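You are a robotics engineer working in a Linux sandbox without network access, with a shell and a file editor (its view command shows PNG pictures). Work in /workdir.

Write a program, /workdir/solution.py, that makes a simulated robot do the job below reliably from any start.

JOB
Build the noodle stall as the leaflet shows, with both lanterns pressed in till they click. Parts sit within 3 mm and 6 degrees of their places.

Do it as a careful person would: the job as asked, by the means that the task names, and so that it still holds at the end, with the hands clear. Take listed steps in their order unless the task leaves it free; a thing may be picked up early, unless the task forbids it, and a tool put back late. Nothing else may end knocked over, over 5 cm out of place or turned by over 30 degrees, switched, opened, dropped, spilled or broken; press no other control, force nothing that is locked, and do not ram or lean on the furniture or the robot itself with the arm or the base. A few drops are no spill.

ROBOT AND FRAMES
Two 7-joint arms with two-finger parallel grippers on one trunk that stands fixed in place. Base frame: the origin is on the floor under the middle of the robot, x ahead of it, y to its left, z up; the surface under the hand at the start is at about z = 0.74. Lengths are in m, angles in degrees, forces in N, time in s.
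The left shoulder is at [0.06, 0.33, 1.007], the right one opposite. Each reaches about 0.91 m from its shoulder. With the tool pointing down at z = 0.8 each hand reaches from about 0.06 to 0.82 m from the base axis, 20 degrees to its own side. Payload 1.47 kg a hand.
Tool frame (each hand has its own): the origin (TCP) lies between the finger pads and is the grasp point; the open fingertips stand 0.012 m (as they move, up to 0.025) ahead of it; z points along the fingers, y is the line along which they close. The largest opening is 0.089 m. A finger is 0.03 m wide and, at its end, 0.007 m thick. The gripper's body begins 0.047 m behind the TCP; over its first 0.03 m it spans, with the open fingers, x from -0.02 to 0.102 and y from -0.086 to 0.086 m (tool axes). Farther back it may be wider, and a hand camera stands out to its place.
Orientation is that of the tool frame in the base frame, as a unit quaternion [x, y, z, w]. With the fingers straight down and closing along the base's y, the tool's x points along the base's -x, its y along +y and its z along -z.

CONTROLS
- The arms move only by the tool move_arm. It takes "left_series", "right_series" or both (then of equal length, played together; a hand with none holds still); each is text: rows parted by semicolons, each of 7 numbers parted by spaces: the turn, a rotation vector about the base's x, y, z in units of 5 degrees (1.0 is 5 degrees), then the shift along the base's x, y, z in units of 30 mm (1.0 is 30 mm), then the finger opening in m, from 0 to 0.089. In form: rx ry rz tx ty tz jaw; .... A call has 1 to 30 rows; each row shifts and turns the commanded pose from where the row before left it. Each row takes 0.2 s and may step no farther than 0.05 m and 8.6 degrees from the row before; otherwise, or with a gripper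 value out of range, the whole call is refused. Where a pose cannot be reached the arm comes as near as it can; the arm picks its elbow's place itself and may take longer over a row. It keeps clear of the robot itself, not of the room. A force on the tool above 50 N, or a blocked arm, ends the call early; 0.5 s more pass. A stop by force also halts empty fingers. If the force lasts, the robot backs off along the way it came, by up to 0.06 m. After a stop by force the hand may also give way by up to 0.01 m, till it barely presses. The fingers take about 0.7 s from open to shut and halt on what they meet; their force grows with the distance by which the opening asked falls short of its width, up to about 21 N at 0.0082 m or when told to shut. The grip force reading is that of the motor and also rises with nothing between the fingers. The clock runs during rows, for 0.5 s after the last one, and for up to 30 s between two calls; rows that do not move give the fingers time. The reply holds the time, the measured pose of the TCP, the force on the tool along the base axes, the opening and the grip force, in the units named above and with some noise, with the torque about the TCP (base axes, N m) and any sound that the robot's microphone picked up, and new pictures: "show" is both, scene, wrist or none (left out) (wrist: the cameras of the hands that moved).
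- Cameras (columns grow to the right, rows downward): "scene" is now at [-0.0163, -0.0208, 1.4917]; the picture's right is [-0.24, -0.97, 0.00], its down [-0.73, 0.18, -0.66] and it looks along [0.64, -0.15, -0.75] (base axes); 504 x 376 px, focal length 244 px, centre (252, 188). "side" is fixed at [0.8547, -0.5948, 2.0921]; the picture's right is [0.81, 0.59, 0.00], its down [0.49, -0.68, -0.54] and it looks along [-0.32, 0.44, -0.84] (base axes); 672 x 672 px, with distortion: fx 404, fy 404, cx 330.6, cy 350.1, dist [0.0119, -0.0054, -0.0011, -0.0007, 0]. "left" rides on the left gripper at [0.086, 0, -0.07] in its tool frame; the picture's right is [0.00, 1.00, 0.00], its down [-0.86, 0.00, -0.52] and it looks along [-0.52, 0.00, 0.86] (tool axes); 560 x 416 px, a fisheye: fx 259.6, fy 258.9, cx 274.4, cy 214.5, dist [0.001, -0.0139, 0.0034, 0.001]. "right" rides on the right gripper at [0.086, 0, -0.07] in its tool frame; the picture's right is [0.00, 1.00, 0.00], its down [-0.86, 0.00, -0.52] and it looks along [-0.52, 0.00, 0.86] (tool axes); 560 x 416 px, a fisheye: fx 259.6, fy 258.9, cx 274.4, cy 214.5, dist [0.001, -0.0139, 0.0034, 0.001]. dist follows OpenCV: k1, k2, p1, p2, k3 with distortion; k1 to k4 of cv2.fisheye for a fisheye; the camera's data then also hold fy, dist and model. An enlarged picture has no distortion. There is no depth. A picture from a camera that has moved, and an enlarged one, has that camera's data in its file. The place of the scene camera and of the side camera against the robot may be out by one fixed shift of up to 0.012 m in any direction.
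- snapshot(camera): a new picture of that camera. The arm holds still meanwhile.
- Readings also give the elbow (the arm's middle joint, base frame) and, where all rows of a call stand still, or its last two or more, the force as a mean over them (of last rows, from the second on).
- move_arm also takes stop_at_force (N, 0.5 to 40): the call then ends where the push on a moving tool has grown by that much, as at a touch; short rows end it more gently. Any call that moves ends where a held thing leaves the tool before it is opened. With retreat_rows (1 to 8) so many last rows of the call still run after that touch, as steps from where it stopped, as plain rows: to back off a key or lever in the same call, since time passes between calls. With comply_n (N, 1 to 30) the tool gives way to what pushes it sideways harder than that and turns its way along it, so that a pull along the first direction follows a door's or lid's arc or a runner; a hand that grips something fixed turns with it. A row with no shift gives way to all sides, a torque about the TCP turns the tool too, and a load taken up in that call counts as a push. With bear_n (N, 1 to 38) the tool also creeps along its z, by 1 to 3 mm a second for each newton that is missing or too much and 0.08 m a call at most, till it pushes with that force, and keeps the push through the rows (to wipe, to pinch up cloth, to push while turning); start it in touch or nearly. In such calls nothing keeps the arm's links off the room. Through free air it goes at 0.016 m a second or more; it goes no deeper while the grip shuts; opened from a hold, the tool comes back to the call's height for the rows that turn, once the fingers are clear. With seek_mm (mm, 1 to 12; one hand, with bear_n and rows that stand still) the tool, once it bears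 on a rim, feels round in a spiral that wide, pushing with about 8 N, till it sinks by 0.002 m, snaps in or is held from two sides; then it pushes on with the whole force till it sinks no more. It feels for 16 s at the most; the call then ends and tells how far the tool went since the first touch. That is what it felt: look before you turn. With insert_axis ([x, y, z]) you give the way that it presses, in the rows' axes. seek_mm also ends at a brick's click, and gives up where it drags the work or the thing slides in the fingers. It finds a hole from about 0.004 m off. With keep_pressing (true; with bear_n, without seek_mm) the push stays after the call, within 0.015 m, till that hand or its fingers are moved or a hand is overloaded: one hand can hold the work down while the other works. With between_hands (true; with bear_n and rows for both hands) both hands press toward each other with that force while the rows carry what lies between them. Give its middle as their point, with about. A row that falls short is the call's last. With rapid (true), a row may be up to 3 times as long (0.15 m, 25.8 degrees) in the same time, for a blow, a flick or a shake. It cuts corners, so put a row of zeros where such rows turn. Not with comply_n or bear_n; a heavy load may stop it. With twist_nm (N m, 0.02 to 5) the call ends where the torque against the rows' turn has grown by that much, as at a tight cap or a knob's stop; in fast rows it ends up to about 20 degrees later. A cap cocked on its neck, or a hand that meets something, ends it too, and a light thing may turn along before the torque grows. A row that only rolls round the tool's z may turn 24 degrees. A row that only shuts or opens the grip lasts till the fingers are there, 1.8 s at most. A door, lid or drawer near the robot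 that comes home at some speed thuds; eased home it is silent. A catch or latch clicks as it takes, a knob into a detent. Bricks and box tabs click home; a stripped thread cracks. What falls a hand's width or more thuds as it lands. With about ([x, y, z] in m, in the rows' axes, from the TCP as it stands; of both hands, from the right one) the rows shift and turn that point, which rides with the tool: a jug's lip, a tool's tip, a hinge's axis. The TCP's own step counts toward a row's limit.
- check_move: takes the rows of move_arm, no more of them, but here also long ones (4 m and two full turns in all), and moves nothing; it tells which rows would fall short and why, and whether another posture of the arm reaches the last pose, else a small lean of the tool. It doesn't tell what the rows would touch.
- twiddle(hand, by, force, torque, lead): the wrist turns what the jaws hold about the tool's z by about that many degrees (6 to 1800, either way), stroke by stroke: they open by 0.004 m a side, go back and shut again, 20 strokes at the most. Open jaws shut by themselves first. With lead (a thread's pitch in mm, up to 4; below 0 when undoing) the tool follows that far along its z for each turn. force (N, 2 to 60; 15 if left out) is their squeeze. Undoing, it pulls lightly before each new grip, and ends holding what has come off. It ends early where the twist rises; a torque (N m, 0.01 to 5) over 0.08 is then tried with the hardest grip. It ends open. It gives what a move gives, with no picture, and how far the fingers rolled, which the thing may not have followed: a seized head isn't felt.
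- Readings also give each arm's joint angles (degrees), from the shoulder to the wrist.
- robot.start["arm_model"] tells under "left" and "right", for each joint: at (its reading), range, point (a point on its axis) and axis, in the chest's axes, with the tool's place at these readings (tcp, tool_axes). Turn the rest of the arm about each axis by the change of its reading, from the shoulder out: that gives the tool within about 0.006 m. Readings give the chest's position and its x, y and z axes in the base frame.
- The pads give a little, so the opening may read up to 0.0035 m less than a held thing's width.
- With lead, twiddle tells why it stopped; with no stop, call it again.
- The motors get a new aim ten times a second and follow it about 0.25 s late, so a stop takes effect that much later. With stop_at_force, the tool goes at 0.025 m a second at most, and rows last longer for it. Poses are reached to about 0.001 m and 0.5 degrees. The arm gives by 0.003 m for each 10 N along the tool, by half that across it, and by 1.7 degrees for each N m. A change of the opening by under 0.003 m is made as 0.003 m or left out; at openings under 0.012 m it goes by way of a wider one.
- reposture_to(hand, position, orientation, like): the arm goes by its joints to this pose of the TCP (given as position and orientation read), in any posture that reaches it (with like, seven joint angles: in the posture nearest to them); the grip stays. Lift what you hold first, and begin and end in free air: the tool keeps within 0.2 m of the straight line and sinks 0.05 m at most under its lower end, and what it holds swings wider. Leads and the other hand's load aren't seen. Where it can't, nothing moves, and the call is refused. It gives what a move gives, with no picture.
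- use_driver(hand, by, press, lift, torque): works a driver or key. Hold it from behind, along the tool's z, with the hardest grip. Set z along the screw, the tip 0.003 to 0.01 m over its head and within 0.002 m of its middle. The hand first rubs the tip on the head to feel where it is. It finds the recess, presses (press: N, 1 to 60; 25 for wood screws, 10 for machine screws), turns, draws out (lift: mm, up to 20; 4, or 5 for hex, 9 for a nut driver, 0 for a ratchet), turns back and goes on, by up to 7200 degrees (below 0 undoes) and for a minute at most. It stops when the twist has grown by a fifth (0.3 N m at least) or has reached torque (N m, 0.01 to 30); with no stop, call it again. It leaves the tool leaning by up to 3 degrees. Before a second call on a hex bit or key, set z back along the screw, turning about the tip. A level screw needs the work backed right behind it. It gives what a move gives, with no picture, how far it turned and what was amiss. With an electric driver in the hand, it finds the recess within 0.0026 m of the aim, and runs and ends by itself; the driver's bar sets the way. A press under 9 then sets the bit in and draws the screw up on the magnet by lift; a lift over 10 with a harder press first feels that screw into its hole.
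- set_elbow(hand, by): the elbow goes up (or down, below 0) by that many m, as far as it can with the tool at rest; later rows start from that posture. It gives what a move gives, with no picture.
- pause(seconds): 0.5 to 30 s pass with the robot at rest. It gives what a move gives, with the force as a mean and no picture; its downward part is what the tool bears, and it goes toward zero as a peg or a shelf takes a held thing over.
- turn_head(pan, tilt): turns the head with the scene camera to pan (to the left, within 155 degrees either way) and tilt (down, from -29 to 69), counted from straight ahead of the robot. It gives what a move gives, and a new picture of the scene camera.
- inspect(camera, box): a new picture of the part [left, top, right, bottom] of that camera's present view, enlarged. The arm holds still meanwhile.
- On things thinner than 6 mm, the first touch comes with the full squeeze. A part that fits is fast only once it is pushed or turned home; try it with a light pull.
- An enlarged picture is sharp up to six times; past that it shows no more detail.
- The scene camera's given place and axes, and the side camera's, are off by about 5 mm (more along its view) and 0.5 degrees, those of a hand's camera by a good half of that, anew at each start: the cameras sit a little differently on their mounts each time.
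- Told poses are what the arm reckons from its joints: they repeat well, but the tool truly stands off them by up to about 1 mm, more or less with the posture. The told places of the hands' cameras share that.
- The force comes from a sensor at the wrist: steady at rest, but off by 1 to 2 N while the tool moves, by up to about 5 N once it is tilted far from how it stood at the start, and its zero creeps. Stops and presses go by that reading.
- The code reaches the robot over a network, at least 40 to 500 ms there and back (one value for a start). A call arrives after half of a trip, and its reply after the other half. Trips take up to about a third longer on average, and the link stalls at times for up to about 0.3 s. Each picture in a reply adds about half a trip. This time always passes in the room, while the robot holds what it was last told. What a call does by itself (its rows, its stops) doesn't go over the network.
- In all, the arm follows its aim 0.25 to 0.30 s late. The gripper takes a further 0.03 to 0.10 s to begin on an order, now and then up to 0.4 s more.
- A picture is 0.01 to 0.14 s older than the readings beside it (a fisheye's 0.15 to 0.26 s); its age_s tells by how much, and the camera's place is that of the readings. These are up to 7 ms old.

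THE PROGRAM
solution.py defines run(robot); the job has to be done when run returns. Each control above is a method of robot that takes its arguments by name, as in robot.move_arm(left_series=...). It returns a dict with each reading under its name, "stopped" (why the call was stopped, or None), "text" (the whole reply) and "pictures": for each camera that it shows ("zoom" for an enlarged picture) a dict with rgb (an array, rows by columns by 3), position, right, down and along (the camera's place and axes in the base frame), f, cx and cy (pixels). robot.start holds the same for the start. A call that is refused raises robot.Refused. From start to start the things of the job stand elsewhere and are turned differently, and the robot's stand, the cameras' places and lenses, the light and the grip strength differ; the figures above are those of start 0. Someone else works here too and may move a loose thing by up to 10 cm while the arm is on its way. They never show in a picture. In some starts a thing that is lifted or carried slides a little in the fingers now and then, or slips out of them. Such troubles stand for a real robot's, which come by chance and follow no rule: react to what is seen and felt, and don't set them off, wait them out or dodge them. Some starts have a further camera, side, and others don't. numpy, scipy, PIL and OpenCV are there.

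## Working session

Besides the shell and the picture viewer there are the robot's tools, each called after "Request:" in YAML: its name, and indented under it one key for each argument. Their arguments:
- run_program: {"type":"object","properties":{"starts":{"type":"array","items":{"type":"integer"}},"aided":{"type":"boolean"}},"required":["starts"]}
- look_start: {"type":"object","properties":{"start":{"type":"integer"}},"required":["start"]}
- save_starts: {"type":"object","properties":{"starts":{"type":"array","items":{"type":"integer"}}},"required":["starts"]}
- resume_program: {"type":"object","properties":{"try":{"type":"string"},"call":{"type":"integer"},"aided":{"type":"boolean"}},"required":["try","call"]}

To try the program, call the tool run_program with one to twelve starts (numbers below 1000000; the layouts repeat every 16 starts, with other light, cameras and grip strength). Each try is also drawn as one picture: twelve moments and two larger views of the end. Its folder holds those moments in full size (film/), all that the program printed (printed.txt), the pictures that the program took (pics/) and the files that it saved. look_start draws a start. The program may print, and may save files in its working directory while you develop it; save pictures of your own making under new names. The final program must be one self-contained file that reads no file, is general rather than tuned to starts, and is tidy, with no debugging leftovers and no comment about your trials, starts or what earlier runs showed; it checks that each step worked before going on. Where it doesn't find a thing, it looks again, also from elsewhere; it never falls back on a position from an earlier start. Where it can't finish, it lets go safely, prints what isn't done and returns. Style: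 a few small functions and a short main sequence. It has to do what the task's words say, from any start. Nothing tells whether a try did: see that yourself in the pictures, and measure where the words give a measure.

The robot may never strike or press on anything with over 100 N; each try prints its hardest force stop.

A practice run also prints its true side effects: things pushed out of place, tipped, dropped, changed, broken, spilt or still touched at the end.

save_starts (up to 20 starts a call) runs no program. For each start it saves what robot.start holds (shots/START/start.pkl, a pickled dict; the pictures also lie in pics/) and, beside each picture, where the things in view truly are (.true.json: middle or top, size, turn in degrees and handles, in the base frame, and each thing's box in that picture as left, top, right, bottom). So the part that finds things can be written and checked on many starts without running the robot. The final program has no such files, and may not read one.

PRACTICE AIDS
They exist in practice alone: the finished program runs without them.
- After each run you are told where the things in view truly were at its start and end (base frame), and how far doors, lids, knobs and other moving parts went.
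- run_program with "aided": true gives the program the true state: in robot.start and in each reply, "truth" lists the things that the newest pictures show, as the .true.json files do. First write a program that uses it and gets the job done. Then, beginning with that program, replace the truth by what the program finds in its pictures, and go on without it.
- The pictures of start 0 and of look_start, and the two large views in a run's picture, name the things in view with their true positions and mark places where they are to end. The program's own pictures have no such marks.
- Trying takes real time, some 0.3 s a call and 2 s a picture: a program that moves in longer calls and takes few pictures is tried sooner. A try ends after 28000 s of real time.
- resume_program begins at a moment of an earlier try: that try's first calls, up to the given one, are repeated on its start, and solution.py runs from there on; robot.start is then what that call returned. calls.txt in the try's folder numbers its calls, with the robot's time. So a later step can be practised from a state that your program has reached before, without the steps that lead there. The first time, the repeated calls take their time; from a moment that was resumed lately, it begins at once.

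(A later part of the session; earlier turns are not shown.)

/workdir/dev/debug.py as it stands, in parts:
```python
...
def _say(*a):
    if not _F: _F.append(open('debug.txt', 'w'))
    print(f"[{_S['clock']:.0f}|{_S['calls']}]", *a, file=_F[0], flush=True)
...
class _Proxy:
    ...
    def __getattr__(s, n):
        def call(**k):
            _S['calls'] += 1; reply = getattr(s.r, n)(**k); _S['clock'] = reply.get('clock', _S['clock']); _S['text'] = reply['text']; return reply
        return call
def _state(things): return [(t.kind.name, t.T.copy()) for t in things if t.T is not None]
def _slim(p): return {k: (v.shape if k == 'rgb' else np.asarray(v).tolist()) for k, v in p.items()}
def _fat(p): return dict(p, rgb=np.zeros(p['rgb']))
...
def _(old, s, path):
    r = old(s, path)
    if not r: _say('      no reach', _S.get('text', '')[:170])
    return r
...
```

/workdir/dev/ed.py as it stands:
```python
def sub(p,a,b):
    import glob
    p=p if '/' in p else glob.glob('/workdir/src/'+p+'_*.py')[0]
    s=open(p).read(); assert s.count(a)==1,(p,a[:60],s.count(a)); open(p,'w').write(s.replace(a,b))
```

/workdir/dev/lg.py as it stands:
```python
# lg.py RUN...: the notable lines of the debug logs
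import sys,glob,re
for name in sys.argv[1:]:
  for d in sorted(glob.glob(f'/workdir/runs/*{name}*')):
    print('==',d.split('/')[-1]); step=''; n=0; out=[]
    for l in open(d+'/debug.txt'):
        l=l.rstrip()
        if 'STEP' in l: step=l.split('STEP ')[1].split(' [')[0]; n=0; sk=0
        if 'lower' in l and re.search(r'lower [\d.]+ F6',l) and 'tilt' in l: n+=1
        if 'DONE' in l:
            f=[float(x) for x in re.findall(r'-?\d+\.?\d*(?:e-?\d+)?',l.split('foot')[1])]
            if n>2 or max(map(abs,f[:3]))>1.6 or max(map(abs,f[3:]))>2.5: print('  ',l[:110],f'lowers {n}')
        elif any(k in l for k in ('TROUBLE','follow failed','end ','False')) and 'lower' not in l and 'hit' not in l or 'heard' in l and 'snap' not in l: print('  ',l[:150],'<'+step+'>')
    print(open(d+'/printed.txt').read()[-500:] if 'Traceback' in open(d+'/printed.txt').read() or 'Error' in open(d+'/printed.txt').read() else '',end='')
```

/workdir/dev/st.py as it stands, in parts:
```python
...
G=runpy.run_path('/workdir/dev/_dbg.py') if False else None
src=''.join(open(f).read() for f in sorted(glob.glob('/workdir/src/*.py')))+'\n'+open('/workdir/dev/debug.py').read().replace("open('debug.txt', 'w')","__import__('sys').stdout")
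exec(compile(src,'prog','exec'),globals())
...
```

```bash
cd /workdir/dev; python3 lg.py 023_ | cut -c1-170 | awk '!seen[substr($0,index($0,"]"))]++' | head -90; cat ../runs/023_start18/debug.txt | cut -c1-220
```

```text
== 023_start16
   [321|185]   TROUBLE the fingers met something on the way to the stool <stool>
   [406|243]   TROUBLE the stool could not be put in <stool>
   [517|341]   DONE window wall foot [-2.52  0.09 -1.13] rot [-0.07  0.71  0.24] lowers 4
   [690|471]   DONE post foot [0.25 0.83 0.53] rot [ 0.47 -0.27 -0.12] lowers 3
   [894|626]   TROUBLE the counter plank is not to be seen in the hand <counter plank>
   [1022|705]   DONE counter plank foot [ 0.41 -0.84 -0.15] rot [ 0.1  -0.38 -0.63] lowers 9
   [1056|735]   plan lantern [ 109.2 -452.   -24.8] tilt 82.0 yaw -146.2 cost 18.2 final False 5s <lantern>
   [1112|769]   TROUBLE the lantern is not to be seen in the hand <lantern>
   [1124|772]   TROUBLE the lantern slipped out of the fingers <lantern>
   [1124|772]   plan lantern [ 109.2 -452.   -24.8] tilt 82.0 yaw -146.2 cost 18.2 final False 2s <lantern>
   [1163|782]   find#12 lantern 277 False <lantern>
   [1167|785]   find#13 lantern 278 False <lantern>
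   [1172|788]   find#14 lantern 279 False <lantern>
   [1234|804]   TROUBLE the fingers met something on the way to the lantern <lantern>
   [1416|857]   TROUBLE the lantern could not be put in <lantern>
   [1507|884]   TROUBLE the lantern met something over its place <lantern>
   [1517|888]     follow failed right want [  44.8 -482.7  122. ] tilt 24.8 yaw 15.9 at [ -35.6 -263.8  138. ] tilt 6.7 yaw -91.9 [-18.7, 69.5, 57.4, 26. <lantern>
   [1517|888]   TROUBLE the right arm did not get through <lantern>
   [1549|894]       no reach right hand would fall short: row 17, 18, 19, 20, 21, 22, 23, 24 (row 17: joint 6, 7 at its end (1 is at the shoulder); short <lantern>
   [1549|895]       no reach right hand would fall short: row 16, 17, 18, 19, 20, 21, 22, 23 (row 16: joint 6, 7 at its end (1 is at the shoulder); short <lantern>
   [1549|896]       no reach right hand would fall short: row 16, 17, 18, 19, 20, 21, 22, 23, 24 (row 16: joint 6, 7 at its end (1 is at the shoulder); s <lantern>
   [1549|897]       no reach right hand would fall short: row 18, 19, 20, 21, 22, 23, 24 (row 18: joint 6, 7 at its end (1 is at the shoulder); short by  <lantern>
   [1549|899]       no reach right hand would fall short: row 14, 15, 16, 17, 18, 19, 20, 21, 22, 23 (row 14: joint 6, 7 at its end (1 is at the shoulder <lantern>
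   [1549|904]       no reach right hand would fall short: row 15, 16, 17 (row 15: joint 6 at its end (1 is at the shoulder); short by 0.013 m and 5.0 deg <lantern>
   [1549|905]       no reach right hand would fall short: row 17, 18, 19 (row 17: joint 6 at its end (1 is at the shoulder); short by 0.017 m and 10.0 de <lantern>
   [1549|906]       no reach right hand would fall short: row 15, 16, 17 (row 15: joint 6 at its end (1 is at the shoulder); short by 0.014 m and 10.0 de <lantern>
   [1549|908]       no reach right hand would fall short: row 17, 18, 19 (row 17: joint 6 at its end (1 is at the shoulder); short by 0.016 m and 6.0 deg <lantern>
   [1549|909]       no reach right hand would fall short: row 14, 15, 16, 17, 18, 19 (row 14: joint 6 at its end (1 is at the shoulder); short by 0.012 m <lantern>
   [1553|911]     !  | heard: thud <lantern>
   [1603|920]   find#17 lantern 297 False <lantern>
   [1608|923]   find#18 lantern 298 False <lantern>
   [1614|926]   find#19 lantern 299 False <lantern>
   [1619|929]   find#20 lantern 300 False <lantern>
   [1627|932]   find#21 lantern 301 False <lantern>
   [1634|935]   find#22 lantern 302 False <lantern>
   [1643|938]   find#23 lantern 303 False <lantern>
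   [1649|941]   find#24 lantern 304 False <lantern>
   [1654|944]   find#25 lantern 305 False <lantern>
   [1660|947]   find#26 lantern 306 False <lantern>
   [1669|950]   find#27 lantern 307 False <lantern>
   [1682|954]   find#28 lantern 308 False <lantern>
   [1694|958]   find#29 lantern 309 False <lantern>
   [1705|962]   find#30 lantern 310 False <lantern>
   [1716|966]   find#31 lantern 311 False <lantern>
   [1727|970]   find#32 lantern 312 False <lantern>
   [1740|974]   find#33 lantern 313 False <lantern>
   [1752|978]   find#34 lantern 314 False <lantern>
   [1764|982]   plan lantern [-153.5 -146.3  -15.2] tilt 81.4 yaw 23.8 cost 11.1 final False 6s <lantern>
   [1848|996]   plan lantern [-198.4  -92.3  -18.1] tilt 78.9 yaw 35.5 cost 13.4 final False 4s <lantern>
   [1902|1007]   find#38 lantern 321 False <lantern>
   [1907|1010]   find#39 lantern 322 False <lantern>
   [1912|1013]   find#40 lantern 323 False <lantern>
   [1917|1016]   find#41 lantern 324 False <lantern>
   [1935|1022]   find#42 lantern 325 False <lantern>
   [1941|1025]   find#43 lantern 326 False <lantern>
   [1948|1028]   find#44 lantern 327 False <lantern>
   [1954|1031]   find#45 lantern 328 False <lantern>
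   [1965|1035]   find#46 lantern 329 False <lantern>
   [1970|1038]   find#47 lantern 330 False <lantern>
   [1979|1042]   plan lantern [-170.7  -88.6  -19.7] tilt 81.4 yaw -15.7 cost 10.6 final False 3s <lantern>
   [1989|1046]   TROUBLE the lantern does not stay in its place <lantern>
   [2036|1060]   find#49 lantern 333 False <lantern>
   [2040|1063]   find#50 lantern 334 False <lantern>
   [2044|1066]   find#51 lantern 335 False <lantern>
   [2047|1069]   find#52 lantern 336 False <lantern>
   [2052|1072]   find#53 lantern 337 False <lantern>
   [2056|1075]   find#54 lantern 338 False <lantern>
   [2062|1078]   find#55 lantern 339 False <lantern>
   [2066|1081]   find#56 lantern 340 False <lantern>
   [2072|1084]   find#57 lantern 341 False <lantern>
   [2077|1087]   find#58 lantern 342 False <lantern>
   [2087|1091]   find#59 lantern 343 False <lantern>
   [2097|1095]   find#60 lantern 344 False <lantern>
   [2106|1099]   find#61 lantern 345 False <lantern>
   [2117|1103]   find#62 lantern 346 False <lantern>
   [2129|1107]   plan lantern [-142.7  -47.8  -13.9] tilt 81.9 yaw 116.5 cost 12.8 final False 4s <lantern>
   [2162|1113]   find#64 lantern 349 False <lantern>
   [2167|1117]   find#65 lantern 350 False <lantern>
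   [2172|1120]   find#66 lantern 351 False <lantern>
   [2177|1123]   find#67 lantern 352 False <lantern>
   [2184|1126]   find#68 lantern 353 False <lantern>
   [2190|1129]   find#69 lantern 354 False <lantern>
   [2199|1132]   find#70 lantern 355 False <lantern>
   [2206|1135]   find#71 lantern 356 False <lantern>
   [2219|1139]   find#72 lantern 357 False <lantern>
   [2226|1142]   find#73 lantern 358 False <lantern>
   [2236|1146]   find#74 lantern 359 False <lantern>
   [2248|1150]   find#75 lantern 360 False <lantern>
   [2261|1154]   find#76 lantern 361 False <lantern>
[15|6]       off by [-2.23 -0.23  1.84] [-49.9, -32.2, -5.0, 134.7, 15.9, 85.3, 66.1]
[15|7]       no reach clock: 15.4
left_position: [0.2778, 0.5221, 1.0408]
left_orientation: [0.474, 0.863, -0.085, 0.151]
left_contact_force: [-0.3, -0.1, 0.1]
left_wrist_torque: [0.02, -0.03,
[15|8]       no reach clock: 15.4
left_position: [0.2778, 0.5221, 1.0408]
left_orientation: [0.474, 0.863, -0.085, 0.151]
left_contact_force: [-0.3, -0.1, 0.1]
left_wrist_torque: [0.02, -0.03,
[15|9]       no reach clock: 15.4
left_position: [0.2778, 0.5221, 1.0408]
left_orientation: [0.474, 0.863, -0.085, 0.151]
left_contact_force: [-0.3, -0.1, 0.1]
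left_wrist_torque: [0.02, -0.03,
[15|10]       no reach clock: 15.4
left_position: [0.2778, 0.5221, 1.0408]
left_orientation: [0.474, 0.863, -0.085, 0.151]
left_contact_force: [-0.3, -0.1, 0.1]
left_wrist_torque: [0.02, -0.03,
[15|11]       no reach clock: 15.4
left_position: [0.2778, 0.5221, 1.0408]
left_orientation: [0.474, 0.863, -0.085, 0.151]
left_contact_force: [-0.3, -0.1, 0.1]
left_wrist_torque: [0.02, -0.03,
[15|12]       no reach clock: 15.4
left_position: [0.2778, 0.5221, 1.0408]
left_orientation: [0.474, 0.863, -0.085, 0.151]
left_contact_force: [-0.3, -0.1, 0.1]
left_wrist_torque: [0.02, -0.03,
[15|13]       no reach clock: 15.4
left_position: [0.2778, 0.5221, 1.0408]
left_orientation: [0.474, 0.863, -0.085, 0.151]
left_contact_force: [-0.3, -0.1, 0.1]
left_wrist_torque: [0.02, -0.03,
[15|14]       no reach clock: 15.4
left_position: [0.2778, 0.5221, 1.0408]
left_orientation: [0.474, 0.863, -0.085, 0.151]
left_contact_force: [-0.3, -0.1, 0.1]
left_wrist_torque: [0.02, -0.03,
[15|15]       no reach clock: 15.4
left_position: [0.2778, 0.5221, 1.0408]
left_orientation: [0.474, 0.863, -0.085, 0.151]
left_contact_force: [-0.3, -0.1, 0.1]
left_wrist_torque: [0.02, -0.03,
[15|16]       no reach clock: 15.4
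left_position: [0.2778, 0.5221, 1.0408]
left_orientation: [0.474, 0.863, -0.085, 0.151]
left_contact_force: [-0.3, -0.1, 0.1]
left_wrist_torque: [0.02, -0.03,
[15|17]       no reach clock: 15.4
left_position: [0.2778, 0.5221, 1.0408]
left_orientation: [0.474, 0.863, -0.085, 0.151]
left_contact_force: [-0.3, -0.1, 0.1]
left_wrist_torque: [0.02, -0.03,
[15|18]       no reach clock: 15.4
left_position: [0.2778, 0.5221, 1.0408]
left_orientation: [0.474, 0.863, -0.085, 0.151]
left_contact_force: [-0.3, -0.1, 0.1]
left_wrist_torque: [0.02, -0.03,
[15|19]       no reach clock: 15.4
left_position: [0.2778, 0.5221, 1.0408]
left_orientation: [0.474, 0.863, -0.085, 0.151]
left_contact_force: [-0.3, -0.1, 0.1]
left_wrist_torque: [0.02, -0.03,
[15|20]       no reach clock: 15.4
left_position: [0.2778, 0.5221, 1.0408]
left_orientation: [0.474, 0.863, -0.085, 0.151]
left_contact_force: [-0.3, -0.1, 0.1]
left_wrist_torque: [0.02, -0.03,
[15|21]       no reach clock: 15.4
left_position: [0.2778, 0.5221, 1.0408]
left_orientation: [0.474, 0.863, -0.085, 0.151]
left_contact_force: [-0.3, -0.1, 0.1]
left_wrist_torque: [0.02, -0.03,
[15|22]       no reach clock: 15.4
left_position: [0.2778, 0.5221, 1.0408]
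left_orientation: [0.474, 0.863, -0.085, 0.151]
left_contact_force: [-0.3, -0.1, 0.1]
left_wrist_torque: [0.02, -0.03,
[21|24]       untwist right [-48. -33.   3. 117.   2.  96. 135.] [-17. -35. -16. 116.  -9.  97. 148.]
[21|25]       no reach clock: 20.7
left_position: [0.2779, 0.522, 1.0409]
left_orientation: [0.475, 0.863, -0.085, 0.151]
left_contact_force: [0.4, 0.0, -0.2]
left_wrist_torque: [-0.01, 0.05, -
[21|26]       no reach clock: 20.7
left_position: [0.2779, 0.522, 1.0409]
left_orientation: [0.475, 0.863, -0.085, 0.151]
left_contact_force: [0.4, 0.0, -0.2]
left_wrist_torque: [-0.01, 0.05, -
[21|27]       no reach clock: 20.7
left_position: [0.2779, 0.522, 1.0409]
left_orientation: [0.475, 0.863, -0.085, 0.151]
left_contact_force: [0.4, 0.0, -0.2]
left_wrist_torque: [-0.01, 0.05, -
[21|28]       no reach clock: 20.7
left_position: [0.2779, 0.522, 1.0409]
left_orientation: [0.475, 0.863, -0.085, 0.151]
left_contact_force: [0.4, 0.0, -0.2]
left_wrist_torque: [-0.01, 0.05, -
[21|29]       no reach clock: 20.7
left_position: [0.2779, 0.522, 1.0409]
left_orientation: [0.475, 0.863, -0.085, 0.151]
left_contact_force: [0.4, 0.0, -0.2]
left_wrist_torque: [-0.01, 0.05, -
[21|30]       no reach clock: 20.7
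left_position: [0.2779, 0.522, 1.0409]
left_orientation: [0.475, 0.863, -0.085, 0.151]
left_contact_force: [0.4, 0.0, -0.2]
left_wrist_torque: [-0.01, 0.05, -
[21|31]       no reach clock: 20.7
left_position: [0.2779, 0.522, 1.0409]
left_orientation: [0.475, 0.863, -0.085, 0.151]
left_contact_force: [0.4, 0.0, -0.2]
left_wrist_torque: [-0.01, 0.05, -
[21|32]       no reach clock: 20.7
left_position: [0.2779, 0.522, 1.0409]
left_orientation: [0.475, 0.863, -0.085, 0.151]
left_contact_force: [0.4, 0.0, -0.2]
left_wrist_torque: [-0.01, 0.05, -
[21|33]       no reach clock: 20.7
left_position: [0.2779, 0.522, 1.0409]
left_orientation: [0.475, 0.863, -0.085, 0.151]
left_contact_force: [0.4, 0.0, -0.2]
left_wrist_torque: [-0.01, 0.05, -
[21|34]       no reach clock: 20.7
left_position: [0.2779, 0.522, 1.0409]
left_orientation: [0.475, 0.863, -0.085, 0.151]
left_contact_force: [0.4, 0.0, -0.2]
left_wrist_torque: [-0.01, 0.05, -
[21|35]       no reach clock: 20.7
left_position: [0.2779, 0.522, 1.0409]
left_orientation: [0.475, 0.863, -0.085, 0.151]
left_contact_force: [0.4, 0.0, -0.2]
left_wrist_torque: [-0.01, 0.05, -
[21|36]       no reach clock: 20.7
left_position: [0.2779, 0.522, 1.0409]
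left_orientation: [0.475, 0.863, -0.085, 0.151]
left_contact_force: [0.4, 0.0, -0.2]
left_wrist_torque: [-0.01, 0.05, -
[21|37]       no reach clock: 20.7
left_position: [0.2779, 0.522, 1.0409]
left_orientation: [0.475, 0.863, -0.085, 0.151]
left_contact_force: [0.4, 0.0, -0.2]
left_wrist_torque: [-0.01, 0.05, -
[21|38]       no reach clock: 20.7
left_position: [0.2779, 0.522, 1.0409]
left_orientation: [0.475, 0.863, -0.085, 0.151]
left_contact_force: [0.4, 0.0, -0.2]
left_wrist_torque: [-0.01, 0.05, -
[21|39]       no reach clock: 20.7
left_position: [0.2779, 0.522, 1.0409]
left_orientation: [0.475, 0.863, -0.085, 0.151]
left_contact_force: [0.4, 0.0, -0.2]
left_wrist_torque: [-0.01, 0.05, -
[21|40]       no reach clock: 20.7
left_position: [0.2779, 0.522, 1.0409]
left_orientation: [0.475, 0.863, -0.085, 0.151]
left_contact_force: [0.4, 0.0, -0.2]
left_wrist_torque: [-0.01, 0.05, -
[21|40]   TROUBLE the right arm cannot get out of the way
[21|40] end 12s real
```

```bash
cd /workdir/dev; python3 - <<'E'
from ed import sub
sub('/workdir/dev/debug.py','''    if not r: _say('      no reach', _S.get('text', '')[:170])''','''    if not r and _S.get('nr') != _S['calls'] - 1: _say('      no reach', _S.get('text', '').replace('\\n', ' ')[:150])
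    if not r: _S['nr'] = _S['calls']''')
sub('/workdir/dev/debug.py','''            _S['calls'] += 1; reply = getattr(s.r, n)(**k); _S''','''            _S['calls'] += 1
            try: reply = getattr(s.r, n)(**k)
            except s.Refused as e: _S['text'] = f'REFUSED {e}'; _say('  REFUSED', n, str(e)[:150]); raise
            _S''')
E
sed -n 5,9p ../runs/023_start18/calls.txt | cut -c1-600; grep -v "^left_" ../runs/023_start19/debug.txt | grep -n -B14 -A8 "slipped" | cut -c1-190
```

```text
5 10.3 s move_arm
6 15.4 s move_arm
7 19.3 s move_arm
8 20.7 s reposture_to
68-[402|228]   fit#70 menu wall [76] 0.83 moved [ 0.7 -0.3 -0.9] [-1.9 -0.4  0. ]
69-[410|233]     shut right 4.0 [-114.1  299.9   88.7] tilt 1.9 yaw 90.2 roll -25 f [0.5 0.5 0.2]
70-[418|236]       joints right [ 20.  25.  10.  97.  -5.  58. -59.]
71-[418|238]     corrected right [-1.1  -0.18 -1.47] [-0.02 -0.01 -0.04]
72-[418|240]   fit#74 menu wall [77, 78, 79, 80] 0.76 moved [-0.1  0.3  3.2] [ 2.  -0.3  0.4]
73-[418|240]   sight foot [-0.39  3.22 28.85] rot [ 2.   -0.47  0.21] | seat 
74-[429|245]     lower 21.0 F6: went 17.3 hit True f [ 0.8  0.3 -0.1] [ 48.7  -0.4 -11.8] tilt 0.3 yaw -0.1
75-[429|249]   fit#79 menu wall [81, 82, 83, 84] 0.88 moved [ 0.1 -0.  -0.9] [0.2 0.8 0. ]
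76-[429|249]   sight foot [-0.71  0.05 -0.36] rot [ 0.27  0.48 -0.03] | seat 
77-[436|257]   DONE menu wall foot [-0.46 -0.48 -0.31] rot [0.04 0.05 0.02]
78-[436|257] STEP window wall [  5. -80. -12.] tilt 0.0 yaw 90.0
79-[442|260]   fit#85 window wall [89] 0.96 moved [-0.1 -0.6 -1.4] [ 0.2  0.1 -0.1]
80-[451|266]     shut right 4.0 [-162.6  249.3   58.8] tilt 0.6 yaw 90.0 roll -23 f [0.9 0.4 0.1]
81-[456|269]     ! the held thing left the tool; the commanded pose is now the measured one | 
82:[456|269]   TROUBLE the window wall slipped out of the fingers
83-[462|274]   find#10 window wall 90 False
84-[466|277]   find#11 window wall 91 False
85-[470|280]   find#12 window wall 92 False
86-[476|283]   find#13 window wall 93 False
87-[481|286]   find#14 window wall 94 False
88-[487|289]   find#15 window wall 95 [-349.2   63.   -25.6] tilt 89.6 yaw -114.9
89-[487|289]   plan window wall [-349.2   63.   -25.6] tilt 89.6 yaw -114.9 cost inf final True 0s
90-[494|292]   fit#86 window wall [96] 0.94 moved [ 0.3 -0.5 -0.7] [ 0.1 -0.   0.1]
```

```bash
cd /workdir/dev; grep -v "^left_" ../runs/023_start17/debug.txt | awk '/STEP lantern/{f=1} f' | grep -v "no reach" | head -120 | cut -c1-175
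```

```text
[941|536] STEP lantern [-87.  86. -12.] tilt 0.0 yaw 0.0
[941|536]   plan lantern [-120.2 -371.4  -15.1] tilt 81.5 yaw 47.9 cost 14.7 final False 6s
[961|539]       off by [-1.06 -1.39 -0.53] [-45.5, 47.8, 30.3, 77.5, -10.0, 82.2, -147.2]
[961|540]   fit#241 lantern [217] 0.39 moved [4.5 5.4 0.3] [-0.1 -0.1 -3.1]
[961|540]   plan lantern [-120.2 -371.4  -15.1] tilt 81.5 yaw 47.9 cost 15.0 final False 3s
[969|543]   find#10 lantern 218 [ -37.9 -404.7  -23.5] tilt 82.6 yaw -8.5
[975|546]   fit#242 lantern [219] 0.72 moved [-0.1  0.2 -1.6] [2.2 1.7 0.1]
[984|550]     shut right 23.0 [   4.3 -460.8    2. ] tilt 25.1 yaw 126.2 roll -144 f [-0.1  0.4  0.6]
[998|554]       off by [-0.87  1.46  0.66] [34.9, 44.8, 37.1, 93.9, -75.9, 97.2, -38.0]
[998|554]       joints right [ 35.  45.  37.  94. -76.  97. -38.]
[998|558]   fit#246 lantern [220, 221, 222, 223] 0.67 moved [-0.3  1.1 -0.2] [ 4.3  5.3 -0.1]
[998|558]   fit#247 lantern [220, 221, 222, 223] 0.71 moved [-0.8  1.  -0.4] [1.4 0.9 0.1]
[998|558]   sight foot [-7.92  9.27 27.54] rot [ 6.01  6.   -0.13] | seat 
[1011|563]     lower 21.0 F6: went 15.1 hit True f [ 1.6 -0.5 -0.7] [-86.7  86.2 -10. ] tilt 0.4 yaw -37.4
[1014|564]     !  | heard: snap
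[1019|568]       relax from f [ 0.  -0.4 23.5] went [-1.  -0.2  0.2] [-0.02  0.97  0.17]
[1019|568]     press (25,) went [-0.1  0.9 -3.3] f [ 1.7 -0.2 -0.9] [-85.5  85.4 -12.7] tilt 1.8 yaw -38.0
[1019|572]   fit#250 base [227] 0.50 moved [-0.1  0.1  0. ] [-0. -0. -0.]
[1019|572]   fit#251 lantern [224, 225, 226] 0.74 moved [ 0.7 -0.7  1.7] [-0.8 -0.2  0.3]
[1019|572]   sight foot [ 2.92 -2.75  0.84] rot [-1.48 -1.39  0.09] | seat 
[1024|575]   fit#253 base [228, 229] 0.29 moved [ 1.1  1.8 -0.6] [-0.  0. -0.]
[1024|576]   fit#254 base [230] 0.28 moved [-0.5  0.6 -0.8] [-0. -0. -0.]
[1024|577]   fit#255 base [231] 0.40 moved [-2.7  0.  -1. ] [ 0.  -0.  -0.1]
[1024|577]   fit#256 lantern [228, 229] 0.76 moved [ 1.6 -1.4  0.9] [ 2.4  2.1 -0.7]
[1024|577]   sight foot [ 1.5  -2.89 22.51] rot [ 0.81  1.53 -0.11] | seat 
[1037|582]     lower 21.0 F6: went 15.3 hit True f [ 1.   3.  -2.1] [-87.8  87.2 -10.1] tilt 0.4 yaw -37.7
[1044|587]       relax from f [ 0.3  0.9 24.4] went [-0.5 -0.3  1.4] [-0.61  1.    0.38]
[1044|587]     press (25,) went [-0.3 -0.2  1.2] f [ 1.5  0.  -5.3] [-89.   86.6  -9. ] tilt 1.2 yaw -37.1
[1052|592]       relax from f [ 0.1  4.2 15. ] went [-1.   0.4  0.2] [-0.86  0.32  0.39]
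[1052|592]     press (32,) went [  3.37   1.83 -10.6 ] f [ 2.8  2.4 -2.1] [-89.6  91.3 -20.9] tilt 4.9 yaw -38.6
[1052|594]   fit#258 base [232, 233] 0.37 moved [-1.2  0.9 -0.3] [-0.1  0.  -0.1]
[1052|595]     corrected left [-0.53 -1.45  1.26] [ 0.   -0.11 -0.46]
[1052|596]   fit#260 base [235] 0.42 moved [-0.3  4.9 -0.7] [-0.  -0.  -0.1]
[1052|596]   fit#261 lantern [232, 233, 234] 0.59 moved [-1.1  1.3  0.4] [-1.9 -1.2 -0.2]
[1052|596]   fit#262 lantern [232, 233, 234] 0.54 moved [-1.9  2.3  5.5] [-3.3 -2.7  0.1]
[1052|596]   fit#263 lantern [232, 233, 234] 0.51 moved [-5.3  4.9  6.2] [-3.7 -4.2  0.4]
[1052|596]   fit#264 lantern [232, 233, 234] 0.65 moved [ 0.6 -0.4  4. ] [-2.1 -1.8  0.6]
[1052|596]   sight foot [-0.89  3.58  1.2 ] rot [-3.22 -1.82 -0.12] | seat 
[1058|599]   fit#265 base [236, 237] 0.38 moved [ 0.1  0.3 -1.4] [0. 0. 0.]
[1058|600]   fit#266 base [238] 0.32 moved [-0.5 -0.7 -0.3] [-0.  -0.  -0.1]
[1058|601]   fit#267 base [239] 0.25 moved [-2.1 -0.2 -0.8] [ 0. -0. -0.]
[1058|601]   fit#268 lantern [236, 237] 0.47 moved [-0.2  0.2 -3.3] [-0.1  0.2 -0. ]
[1058|601]   fit#269 lantern [236, 237] 0.50 moved [-0.1  0.4 -0.1] [0.5 1.  0.1]
[1058|601]   fit#270 lantern [236, 237] 0.65 moved [ 3.7 -3.4  4. ] [6.3 6.4 0.1]
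[1058|601]   sight foot [-4.39  5.31 31.96] rot [ 2.57  4.16 -0.07] | seat 
[1064|603]       off by [0.32 1.97 2.14] [45.3, 52.8, 28.0, 88.2, -79.6, 103.8, -34.3]
[1069|606]     lower 21.0 F6: went 1.1 hit True f [ 3.6  1.2 -1.8] [-87.4  86.2   4.2] tilt 0.9 yaw -38.2
[1071|607]     press (7,) went [ 1.1  1.2 -0.3] f [2.2 0.6 4.7] [-86.8  87.    3.9] tilt 1.2 yaw -37.9
[1088|608]     !  | the right tool went since the first touch: [0.0016, -0.0027, 0.0005]
[1092|611]       relax from f [ 2.7 -1.5  2.6] went [-1.1 -0.9 -0.3] [ 0.38 -0.12 -0.58]
[1092|611]     seek (3, 6) went [ 0.5  -3.8   0.09] f [ 2.3 -0.3  4.1] [-85.7  83.6   4. ] tilt 1.2 yaw -35.5
[1094|612]       off by [-0.6  -1.1  -2.75] [45.8, 50.5, 26.0, 91.6, -79.2, 100.7, -35.1]
[1094|614]   fit#272 base [240, 241] 0.36 moved [-1.  -1.2 -1.4] [-0.   0.   0.2]
[1094|615]   fit#273 base [242] 0.42 moved [2.  0.3 0.7] [0.  0.  0.1]
[1094|616]   fit#274 base [243] 0.29 moved [-3.8 -0.1 -1.4] [ 0.  -0.  -0.2]
[1094|616]   fit#275 lantern [240, 241] 0.66 moved [ 0.3 -0.7  0.5] [0.7 0.  0.5]
[1094|616]   sight foot [ 0.94 -3.74 17.64] rot [ 0.46  1.17 -0.1 ] | seat 
[1098|617]       off by [ 1.6  -2.48  2.71] [47.0, 52.5, 25.3, 87.8, -78.1, 103.1, -35.4]
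[1099|618]       off by [ 1.9  -2.28  2.61] [47.1, 52.6, 25.3, 87.7, -78.1, 103.1, -35.6]
[1100|619]       off by [ 1.9  -2.28  2.41] [47.1, 52.5, 25.3, 87.8, -78.1, 103.0, -35.5]
[1102|620]       off by [ 1.8  -2.18  2.31] [47.1, 52.5, 25.2, 87.7, -78.1, 103.0, -35.5]
[1104|621]     lower 21.0 F6: went 1.1 hit True f [ 3.  -0.1 -3.2] [-85.6  84.4   5.9] tilt 1.3 yaw -37.2
[1112|626]       relax from f [ 1.9 -0.6  4.1] went [ 4.5  2.9 -1.8] [-0.23  1.6   1.62]
[1112|626]     press (7,) went [ 4.99  3.11 -2.5 ] f [  3.7 -20.1  20.3] [-81.6  88.    3. ] tilt 2.8 yaw -35.3
[1114|627]     !  | the right tool went since the first touch: [-0.0067, -0.0044, 0.0008]
[1119|631]       relax from f [-0.4 -0.7  0.8] went [ 2.2  1.9 -0.8] [-0.1   0.62  0.94]
[1119|631]     seek (3, 6) went [-4.5  -2.4   0.01] f [  2.8 -19.3  19. ] [-87.1  84.8   3.1] tilt 2.9 yaw -39.2
[1121|632]       off by [-1.4   0.5  -3.68] [47.5, 53.8, 24.8, 84.4, -75.6, 103.5, -37.3]
[1121|634]   fit#277 base [244, 245] 0.39 moved [-0.4  2.4 -0.1] [-0.1  0.  -0.1]
[1121|635]   fit#278 base [246] 0.39 moved [-1.3  0.1 -1. ] [-0.   0.   0.1]
[1121|636]   fit#279 base [247] 0.20 moved [-5.6 -0.2 -2.1] [-0. -0.  0.]
[1121|636]   fit#280 lantern [244, 245] 0.66 moved [-0.6  0.4 -1.1] [-1.3 -1.4  0.3]
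[1121|636]   sight foot [-0.52 -1.78 14.6 ] rot [-0.82  1.27 -0.04] | seat 
[1125|637]       off by [-0.16  2.01 -1.54] [47.9, 53.3, 24.6, 85.6, -76.4, 102.9, -35.6]
[1126|638]       off by [-0.46  1.91 -1.44] [47.9, 53.1, 24.6, 86.0, -76.5, 102.8, -35.1]
[1127|639]       off by [-1.56  2.21 -1.53] [47.9, 52.9, 24.7, 86.3, -76.4, 102.7, -35.0]
[1128|640]       off by [-2.86  1.81 -1.43] [47.8, 52.6, 24.8, 87.0, -76.6, 102.4, -35.7]
[1130|641]     lower 21.0 F6: went 0.2 hit True f [ 3.6 -0.1 -3.7] [-90.4  87.3   3.4] tilt 0.3 yaw -37.5
[1136|644]       relax from f [3.5 0.  3. ] went [-0.1  0.4  0. ] [-0.14  0.33 -0.05]
[1136|644]     press (7,) went [ 1.   0.3 -1.6] f [ 3.2 -0.1 -2.7] [-90.1  87.8   1.6] tilt 1.0 yaw -37.3
[1153|645]     !  | the right tool went since the first touch: [-0.0005, -0.0024, -0.0013]
[1158|649]       relax from f [-0.8  0.6  1.7] went [-1.1 -2.1  1.6] [-0.3  -0.7   0.28]
[1158|649]     seek (3, 6) went [-1.6  -4.7   0.09] f [ 3.7 -0.9 -4.4] [-90.7  84.1   1.7] tilt 1.0 yaw -33.0
[1160|652]   fit#282 base [248, 249] 0.40 moved [-0.7 -3.1 -5.1] [ 0.1 -0.   0.1]
[1160|653]   fit#283 base [250] 0.33 moved [-1.1 -0.2 -0.8] [ 0.  -0.  -0.4]
[1160|654]   fit#284 base [251] 0.49 moved [3.9 1.3 1.5] [-0.   0.   0.1]
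[1160|654]   fit#285 lantern [248, 249] 0.67 moved [ 0.2 -0.  -0.3] [0.7 1.1 0. ]
[1160|654]   sight foot [-4.8  -0.55 19.34] rot [0.66 1.51 0.1 ] | seat 
[1164|655]       off by [-1.74  0.62  0.02] [49.2, 52.0, 22.7, 87.3, -75.8, 101.8, -36.0]
[1169|659]     lower 21.0 F6: went 0.4 hit True f [ 2.6  0.7 -3.7] [-86.9  85.8   4.7] tilt 0.2 yaw -37.9
[1174|662]       relax from f [ 3.2 -1.7  2.4] went [-0.7 -0.6  0.2] [-0.15  0.09 -0.56]
[1174|662]     press (7,) went [ 0.09 -1.09 -2.5 ] f [ 4.3  0.  -2.5] [-87.5  85.5   1.8] tilt 1.4 yaw -38.1
[1191|663]     !  | the right tool went since the first touch: [0.0044, -0.0072, -0.0007]
[1194|665]       relax from f [ 5.9 -5.4  3.7] went [-1.9   0.4   0.51] [-0.33 -0.04  0.19]
[1194|665]     seek (3, 6) went [ 2.8  -6.4  -0.33] f [ 3.  -0.9 -4.5] [-84.1  79.9   1.4] tilt 1.5 yaw -34.1
[1195|666]   TROUBLE the lantern does not go in
[1205|669]     ! the force on the tool passed its limit at 57 N (the readings are from after the stop); the commanded pose is n | stops so far: 1, the hardest at 57 N
[1205|669]     follow failed right want [  -6.8 -446.2   23.2] tilt 13.2 yaw 126.6 at [ -58.4 -112.7  189. ] tilt 10.9 yaw 135.1 [1.7, -2.3, 20.7, 123.3, -9.3, 51.5, -107.7] [
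[1205|669]   TROUBLE the right arm did not get through
[1205|669]   plan lantern [-120.2 -371.4  -15.1] tilt 81.5 yaw 47.9 cost 15.0 final False 3s
[1211|671]     !  | heard: thud / stops so far: 1, the hardest at 57 N
[1211|671]       off by [ 0.88 -1.1  -2.44] [-2.4, 8.3, 16.2, 100.9, 8.4, 77.3, -121.6]
[1211|671]       joints right [  -2.    8.   16.  101.    8.   77. -122.]
[1211|672]   fit#287 lantern [252] 0.27 moved [-1.3  1.9  0.2] [-0.9 -1.  -0.3]
[1211|672]   plan lantern [-120.2 -371.4  -15.1] tilt 81.5 yaw 47.9 cost 15.0 final False 3s
[1218|674]     !  | stops so far: 1, the hardest at 57 N
[1218|674]       joints right [  -3.    8.   15.  108.   10.   68. -112.]
[1218|675]   find#11 lantern 253 False
[1223|677]     !  | stops so far: 1, the hardest at 57 N
[1223|677]       joints right [  8.   3.  22. 118. -15.  61. -99.]
[1223|678]   find#12 lantern 254 False
[1229|680]     !  | stops so far: 1, the hardest at 57 N
[1229|680]       off by [-0.87 -1.54 -1.03] [-12.4, 26.5, 10.3, 87.6, 21.4, 69.0, -101.5]
[1229|680]       joints right [ -12.   26.   10.   88.   21.   69. -102.]
[1229|681]   find#13 lantern 255 False
[1236|683]     !  | stops so far: 1, the hardest at 57 N
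[1236|683]       joints right [   3.  -38.   25.  152.    7.   56. -114.]
[1236|684]   find#14 lantern 256 False
[1242|686]     !  | stops so far: 1, the hardest at 57 N
[1242|686]       joints right [   5.    1.   23.  121.   28.   61. -106.]
```

```bash
cd /workdir/dev; grep -v "^left_" ../runs/023_start16/debug.txt | grep -v "no reach" > /tmp/l16; awk '/STEP stool/{n++} n==3' /tmp/l16 | head -14 | cut -c1-175; echo ...;  awk '/STEP counter plank/{f=1} f' /tmp/l16 | head -24 | cut -c1-175; echo ...; awk '/STEP lantern/{f=1} f' /tmp/l16 | head -32 | cut -c1-175
```

```text
[308|179] STEP stool [-87. -46. -12.] tilt 0.0 yaw 0.0
[314|181]       off by [0.54 1.23 1.21] [-4.3, 64.7, 29.0, 28.3, -36.4, 88.4, -99.2]
[314|182]   fit#55 stool [63] 0.76 moved [-1.1 -3.8  1.8] [ 0.2 -0.3  0.3]
[321|185]     lower 106.4 F6: went 75.7 hit True f [-0.9  0.1  0.9] 
[321|185]   TROUBLE the fingers met something on the way to the stool
[324|187]   plan stool [ 102.9 -188.   -26.8] tilt 0.9 yaw 18.9 cost 9.4 final True 1s
[327|190]   fit#56 stool [64] 0.80 moved [0.  0.5 0.7] [ 0.3  0.  -0.6]
[335|195]     lower 91.8 F6: went 58.4 hit True f [-0.5  0.1  0.6] 
[335|195]   TROUBLE the fingers met something on the way to the stool
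[338|197]   plan stool [ 102.9 -187.3  -26.1] tilt 0.7 yaw 18.3 cost 9.5 final True 1s
[341|200]   fit#57 stool [65] 0.77 moved [ 0.1 -0.1  0.7] [ 0.2 -0.  -0.7]
[347|203]     lower 90.3 F6: went 56.9 hit True f [-0.9  0.1  1. ] 
[347|203]   TROUBLE the fingers met something on the way to the stool
[350|205]   plan stool [ 102.9 -187.3  -25.4] tilt 0.6 yaw 17.6 cost 9.5 final True 1s
...
[773|547] STEP counter plank [-48.   0.  40.] tilt 0.0 yaw 0.0
[780|550]   fit#223 counter plank [206] 1.00 moved [0.9 0.  0.1] [-0.3 -0.2  0.3]
[788|555]     shut right 36.1 [-208.9  -14.8   13.1] tilt 0.6 yaw -89.4 roll 114 f [-1.  -0.6  0.4]
[794|558]       joints right [ 11.  24.   5.  92.  -3.  64. 106.]
[794|562]   fit#227 counter plank [207, 208, 209, 210] 0.76 moved [0.  0.6 0.2] [ 0.4 -0.3  0.2]
[794|562]   fit#229 post [207, 208, 209, 210] 0.86 moved [-0.9  2.3 -0.5] [0.4 0.4 0. ]
[794|562]   fit#230 post [207, 208, 209, 210] 0.86 moved [ 0.2 -0.2 -0.6] [-0.2  0.2  0. ]
[794|562]   sight foot [ 0.72 -1.62 97.98] rot [ 0.1  -0.53  0.63] | seat [-0.47  1.54  0.51]
[802|564]     lower 93.0 F6: went 17.1 hit True f [-0.3  0.2  1.6] [-48.4   1.3 112.2] tilt 0.3 yaw -0.0
[807|568]       relax from f [-0.2 -0.5  7. ] went [-1.39 -1.31  0.4 ] [-0.  0. -0.]
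[807|568]     press (7,) went [-0.3 -0.2 -0.2] f [-0.3  0.   1.4] [-48.6   1.2 112.2] tilt 0.3 yaw -0.2
[809|573]   sight foot [-0.11 -0.64 91.47] rot [ 0.17 -0.15  0.24] | seat [-0.65  1.77  0.47]
[824|579]     lower 93.0 F6: went 34.9 hit True f [-0.6 -0.2  1.9] [-48.9   2.3  94.5] tilt 0.2 yaw -0.5
[829|583]       relax from f [-1.   0.1  6.7] went [-1.6   0.39  0.1 ] [ 0.16  0.32 -0.  ]
[829|583]     press (7,) went [-0.5 -0.3 -0.2] f [-0.7  0.2 -0.3] [-49.4   2.   94.3] tilt 0.2 yaw -0.5
[832|588]   fit#241 counter plank [215, 216, 217, 218] 0.38 moved [ 0.2 -2.3 -1.5] [-5.8  0.2 -2.1]
[832|588]   fit#242 counter plank [215, 216, 217, 218] 0.77 moved [-0.1  2.1 -0.5] [-7.8 -0.2  2.3]
[832|588]   fit#244 post [215, 216, 217, 218] 0.73 moved [ 0.4 -1.7  0.3] [-0.7  0.2  0. ]
[832|588]   sight foot [-0.36 -0.58 89.63] rot [-13.35  -0.41   0.24] | seat [-0.64  1.09  0.55]
[847|594]     lower 93.0 F6: went 28.1 hit True f [ 0.  -0.2  2.5] [-47.4   0.9 101.6] tilt 1.0 yaw -0.5
[852|598]       relax from f [-0.7  0.1  6. ] went [-1.   0.2  0.4] [-0.24  0.24  0.03]
[852|598]     press (7,) went [-0.8  0.2 -0.2] f [-0.5 -0.3  1.6] [-48.4   1.  101.3] tilt 0.6 yaw -0.3
[855|603]   fit#248 counter plank [219, 220, 221, 222] 0.43 moved [0.2 1.1 2.3] [10.6  2.3  0.1]
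[855|603]   fit#249 counter plank [219, 220, 221, 222] 0.78 moved [-0.3 -1.3  0.5] [ 2.3 -2.  -0.4]
...
[1056|735] STEP lantern [-87.  86. -12.] tilt 0.0 yaw 0.0
[1056|735]   plan lantern [ 109.2 -452.   -24.8] tilt 82.0 yaw -146.2 cost 18.2 final False 5s
[1073|740]   fit#320 lantern [266] 0.74 moved [ 2.  -2.1  0.3] [-0.7  0.2  1.2]
[1083|747]     shut right 20.9 [-113.6 -322.6   15.8] tilt 22.7 yaw 96.6 roll -117 f [-0.3 -0.4  0.6]
[1096|751]       joints right [ 14.  32.  35. 114. -92.  72. -44.]
[1096|755]   fit#323 base [270] 0.53 moved [ 0.3  2.3 -0.4] [ 0.  -0.  -0.1]
[1096|755]   fit#324 lantern [267, 268, 269] 0.57 moved [ 0.2  0.2 -0.6] [-0.6 -0.7  0. ]
[1096|755]   fit#325 lantern [267, 268, 269] 0.59 moved [-0.   0.2  0. ] [-0.2  0.  -0.1]
[1096|755]   sight foot [ 1.66 -0.25 27.33] rot [-1.18 -0.81  0.06] | seat 
[1106|760]     lower 21.0 F6: went 15.1 hit True f [-1.2 -0.8  0.9] [-86.2  86.  -10.2] tilt 0.4 yaw -22.9
[1108|761]     !  | heard: snap
[1112|765]       relax from f [-3.  -0.9 23.5] went [-0.7 -0.   0.5] [0.32 1.46 0.36]
[1112|765]     press (25,) went [-0.5  0.4 -3. ] f [-1.5 -0.6  2.9] [-85.   85.4 -12.5] tilt 2.0 yaw -23.3
[1112|769]   fit#328 base [274] 0.47 moved [ 0.3  2.4 -0.3] [-0.  0. -0.]
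[1112|769]   fit#329 lantern [271, 272, 273] 0.51 moved [-0.3 -0.2  1. ] [-0.7 -1.5  0.1]
[1112|769]   fit#330 lantern [271, 272, 273] 0.50 moved [-0.7  0.1 -0.3] [-0.8 -2.1  0.1]
[1112|769]   fit#331 lantern [271, 272, 273] 0.50 moved [-0.6  0.2  0.6] [-2.5 -3.6  0. ]
[1112|769]   fit#332 lantern [271, 272, 273] 0.50 moved [ 0.8 -0.4  0.6] [2.1 3.6 0. ]
[1112|769]   fit#333 lantern [271, 272, 273] 0.50 moved [-0.6  0.2  0.6] [-2.5 -3.6  0. ]
[1112|769]   fit#334 lantern [271, 272, 273] 0.50 moved [ 0.8 -0.4  0.6] [2.1 3.6 0. ]
[1112|769]   TROUBLE the lantern is not to be seen in the hand
[1124|772]     ! the held thing left the tool; the commanded pose is now the measured one | 
[1124|772]   TROUBLE the lantern slipped out of the fingers
[1124|772]   plan lantern [ 109.2 -452.   -24.8] tilt 82.0 yaw -146.2 cost 18.2 final False 2s
[1129|775]   find#11 lantern 275 [ 113.2 -465.1  -24. ] tilt 79.4 yaw -135.7
[1129|775]   plan lantern [ 113.2 -465.1  -24. ] tilt 79.4 yaw -135.7 cost inf final True 16s
[1157|779]   fit#335 lantern [276] 0.03 moved [ 1.6 -2.6  0.1] [-0.3 -0.3 -4.4]
[1163|781]       off by [ 1.77 -0.19 -0.91] [-4.6, 43.9, -9.9, 61.8, -18.6, 70.4, 99.5]
[1163|782]   find#12 lantern 277 False
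[1167|785]   find#13 lantern 278 False
[1172|788]   find#14 lantern 279 False
[1178|791]   find#15 lantern 280 [-125.9   23.7  -12.5] tilt 82.7 yaw 124.8
```

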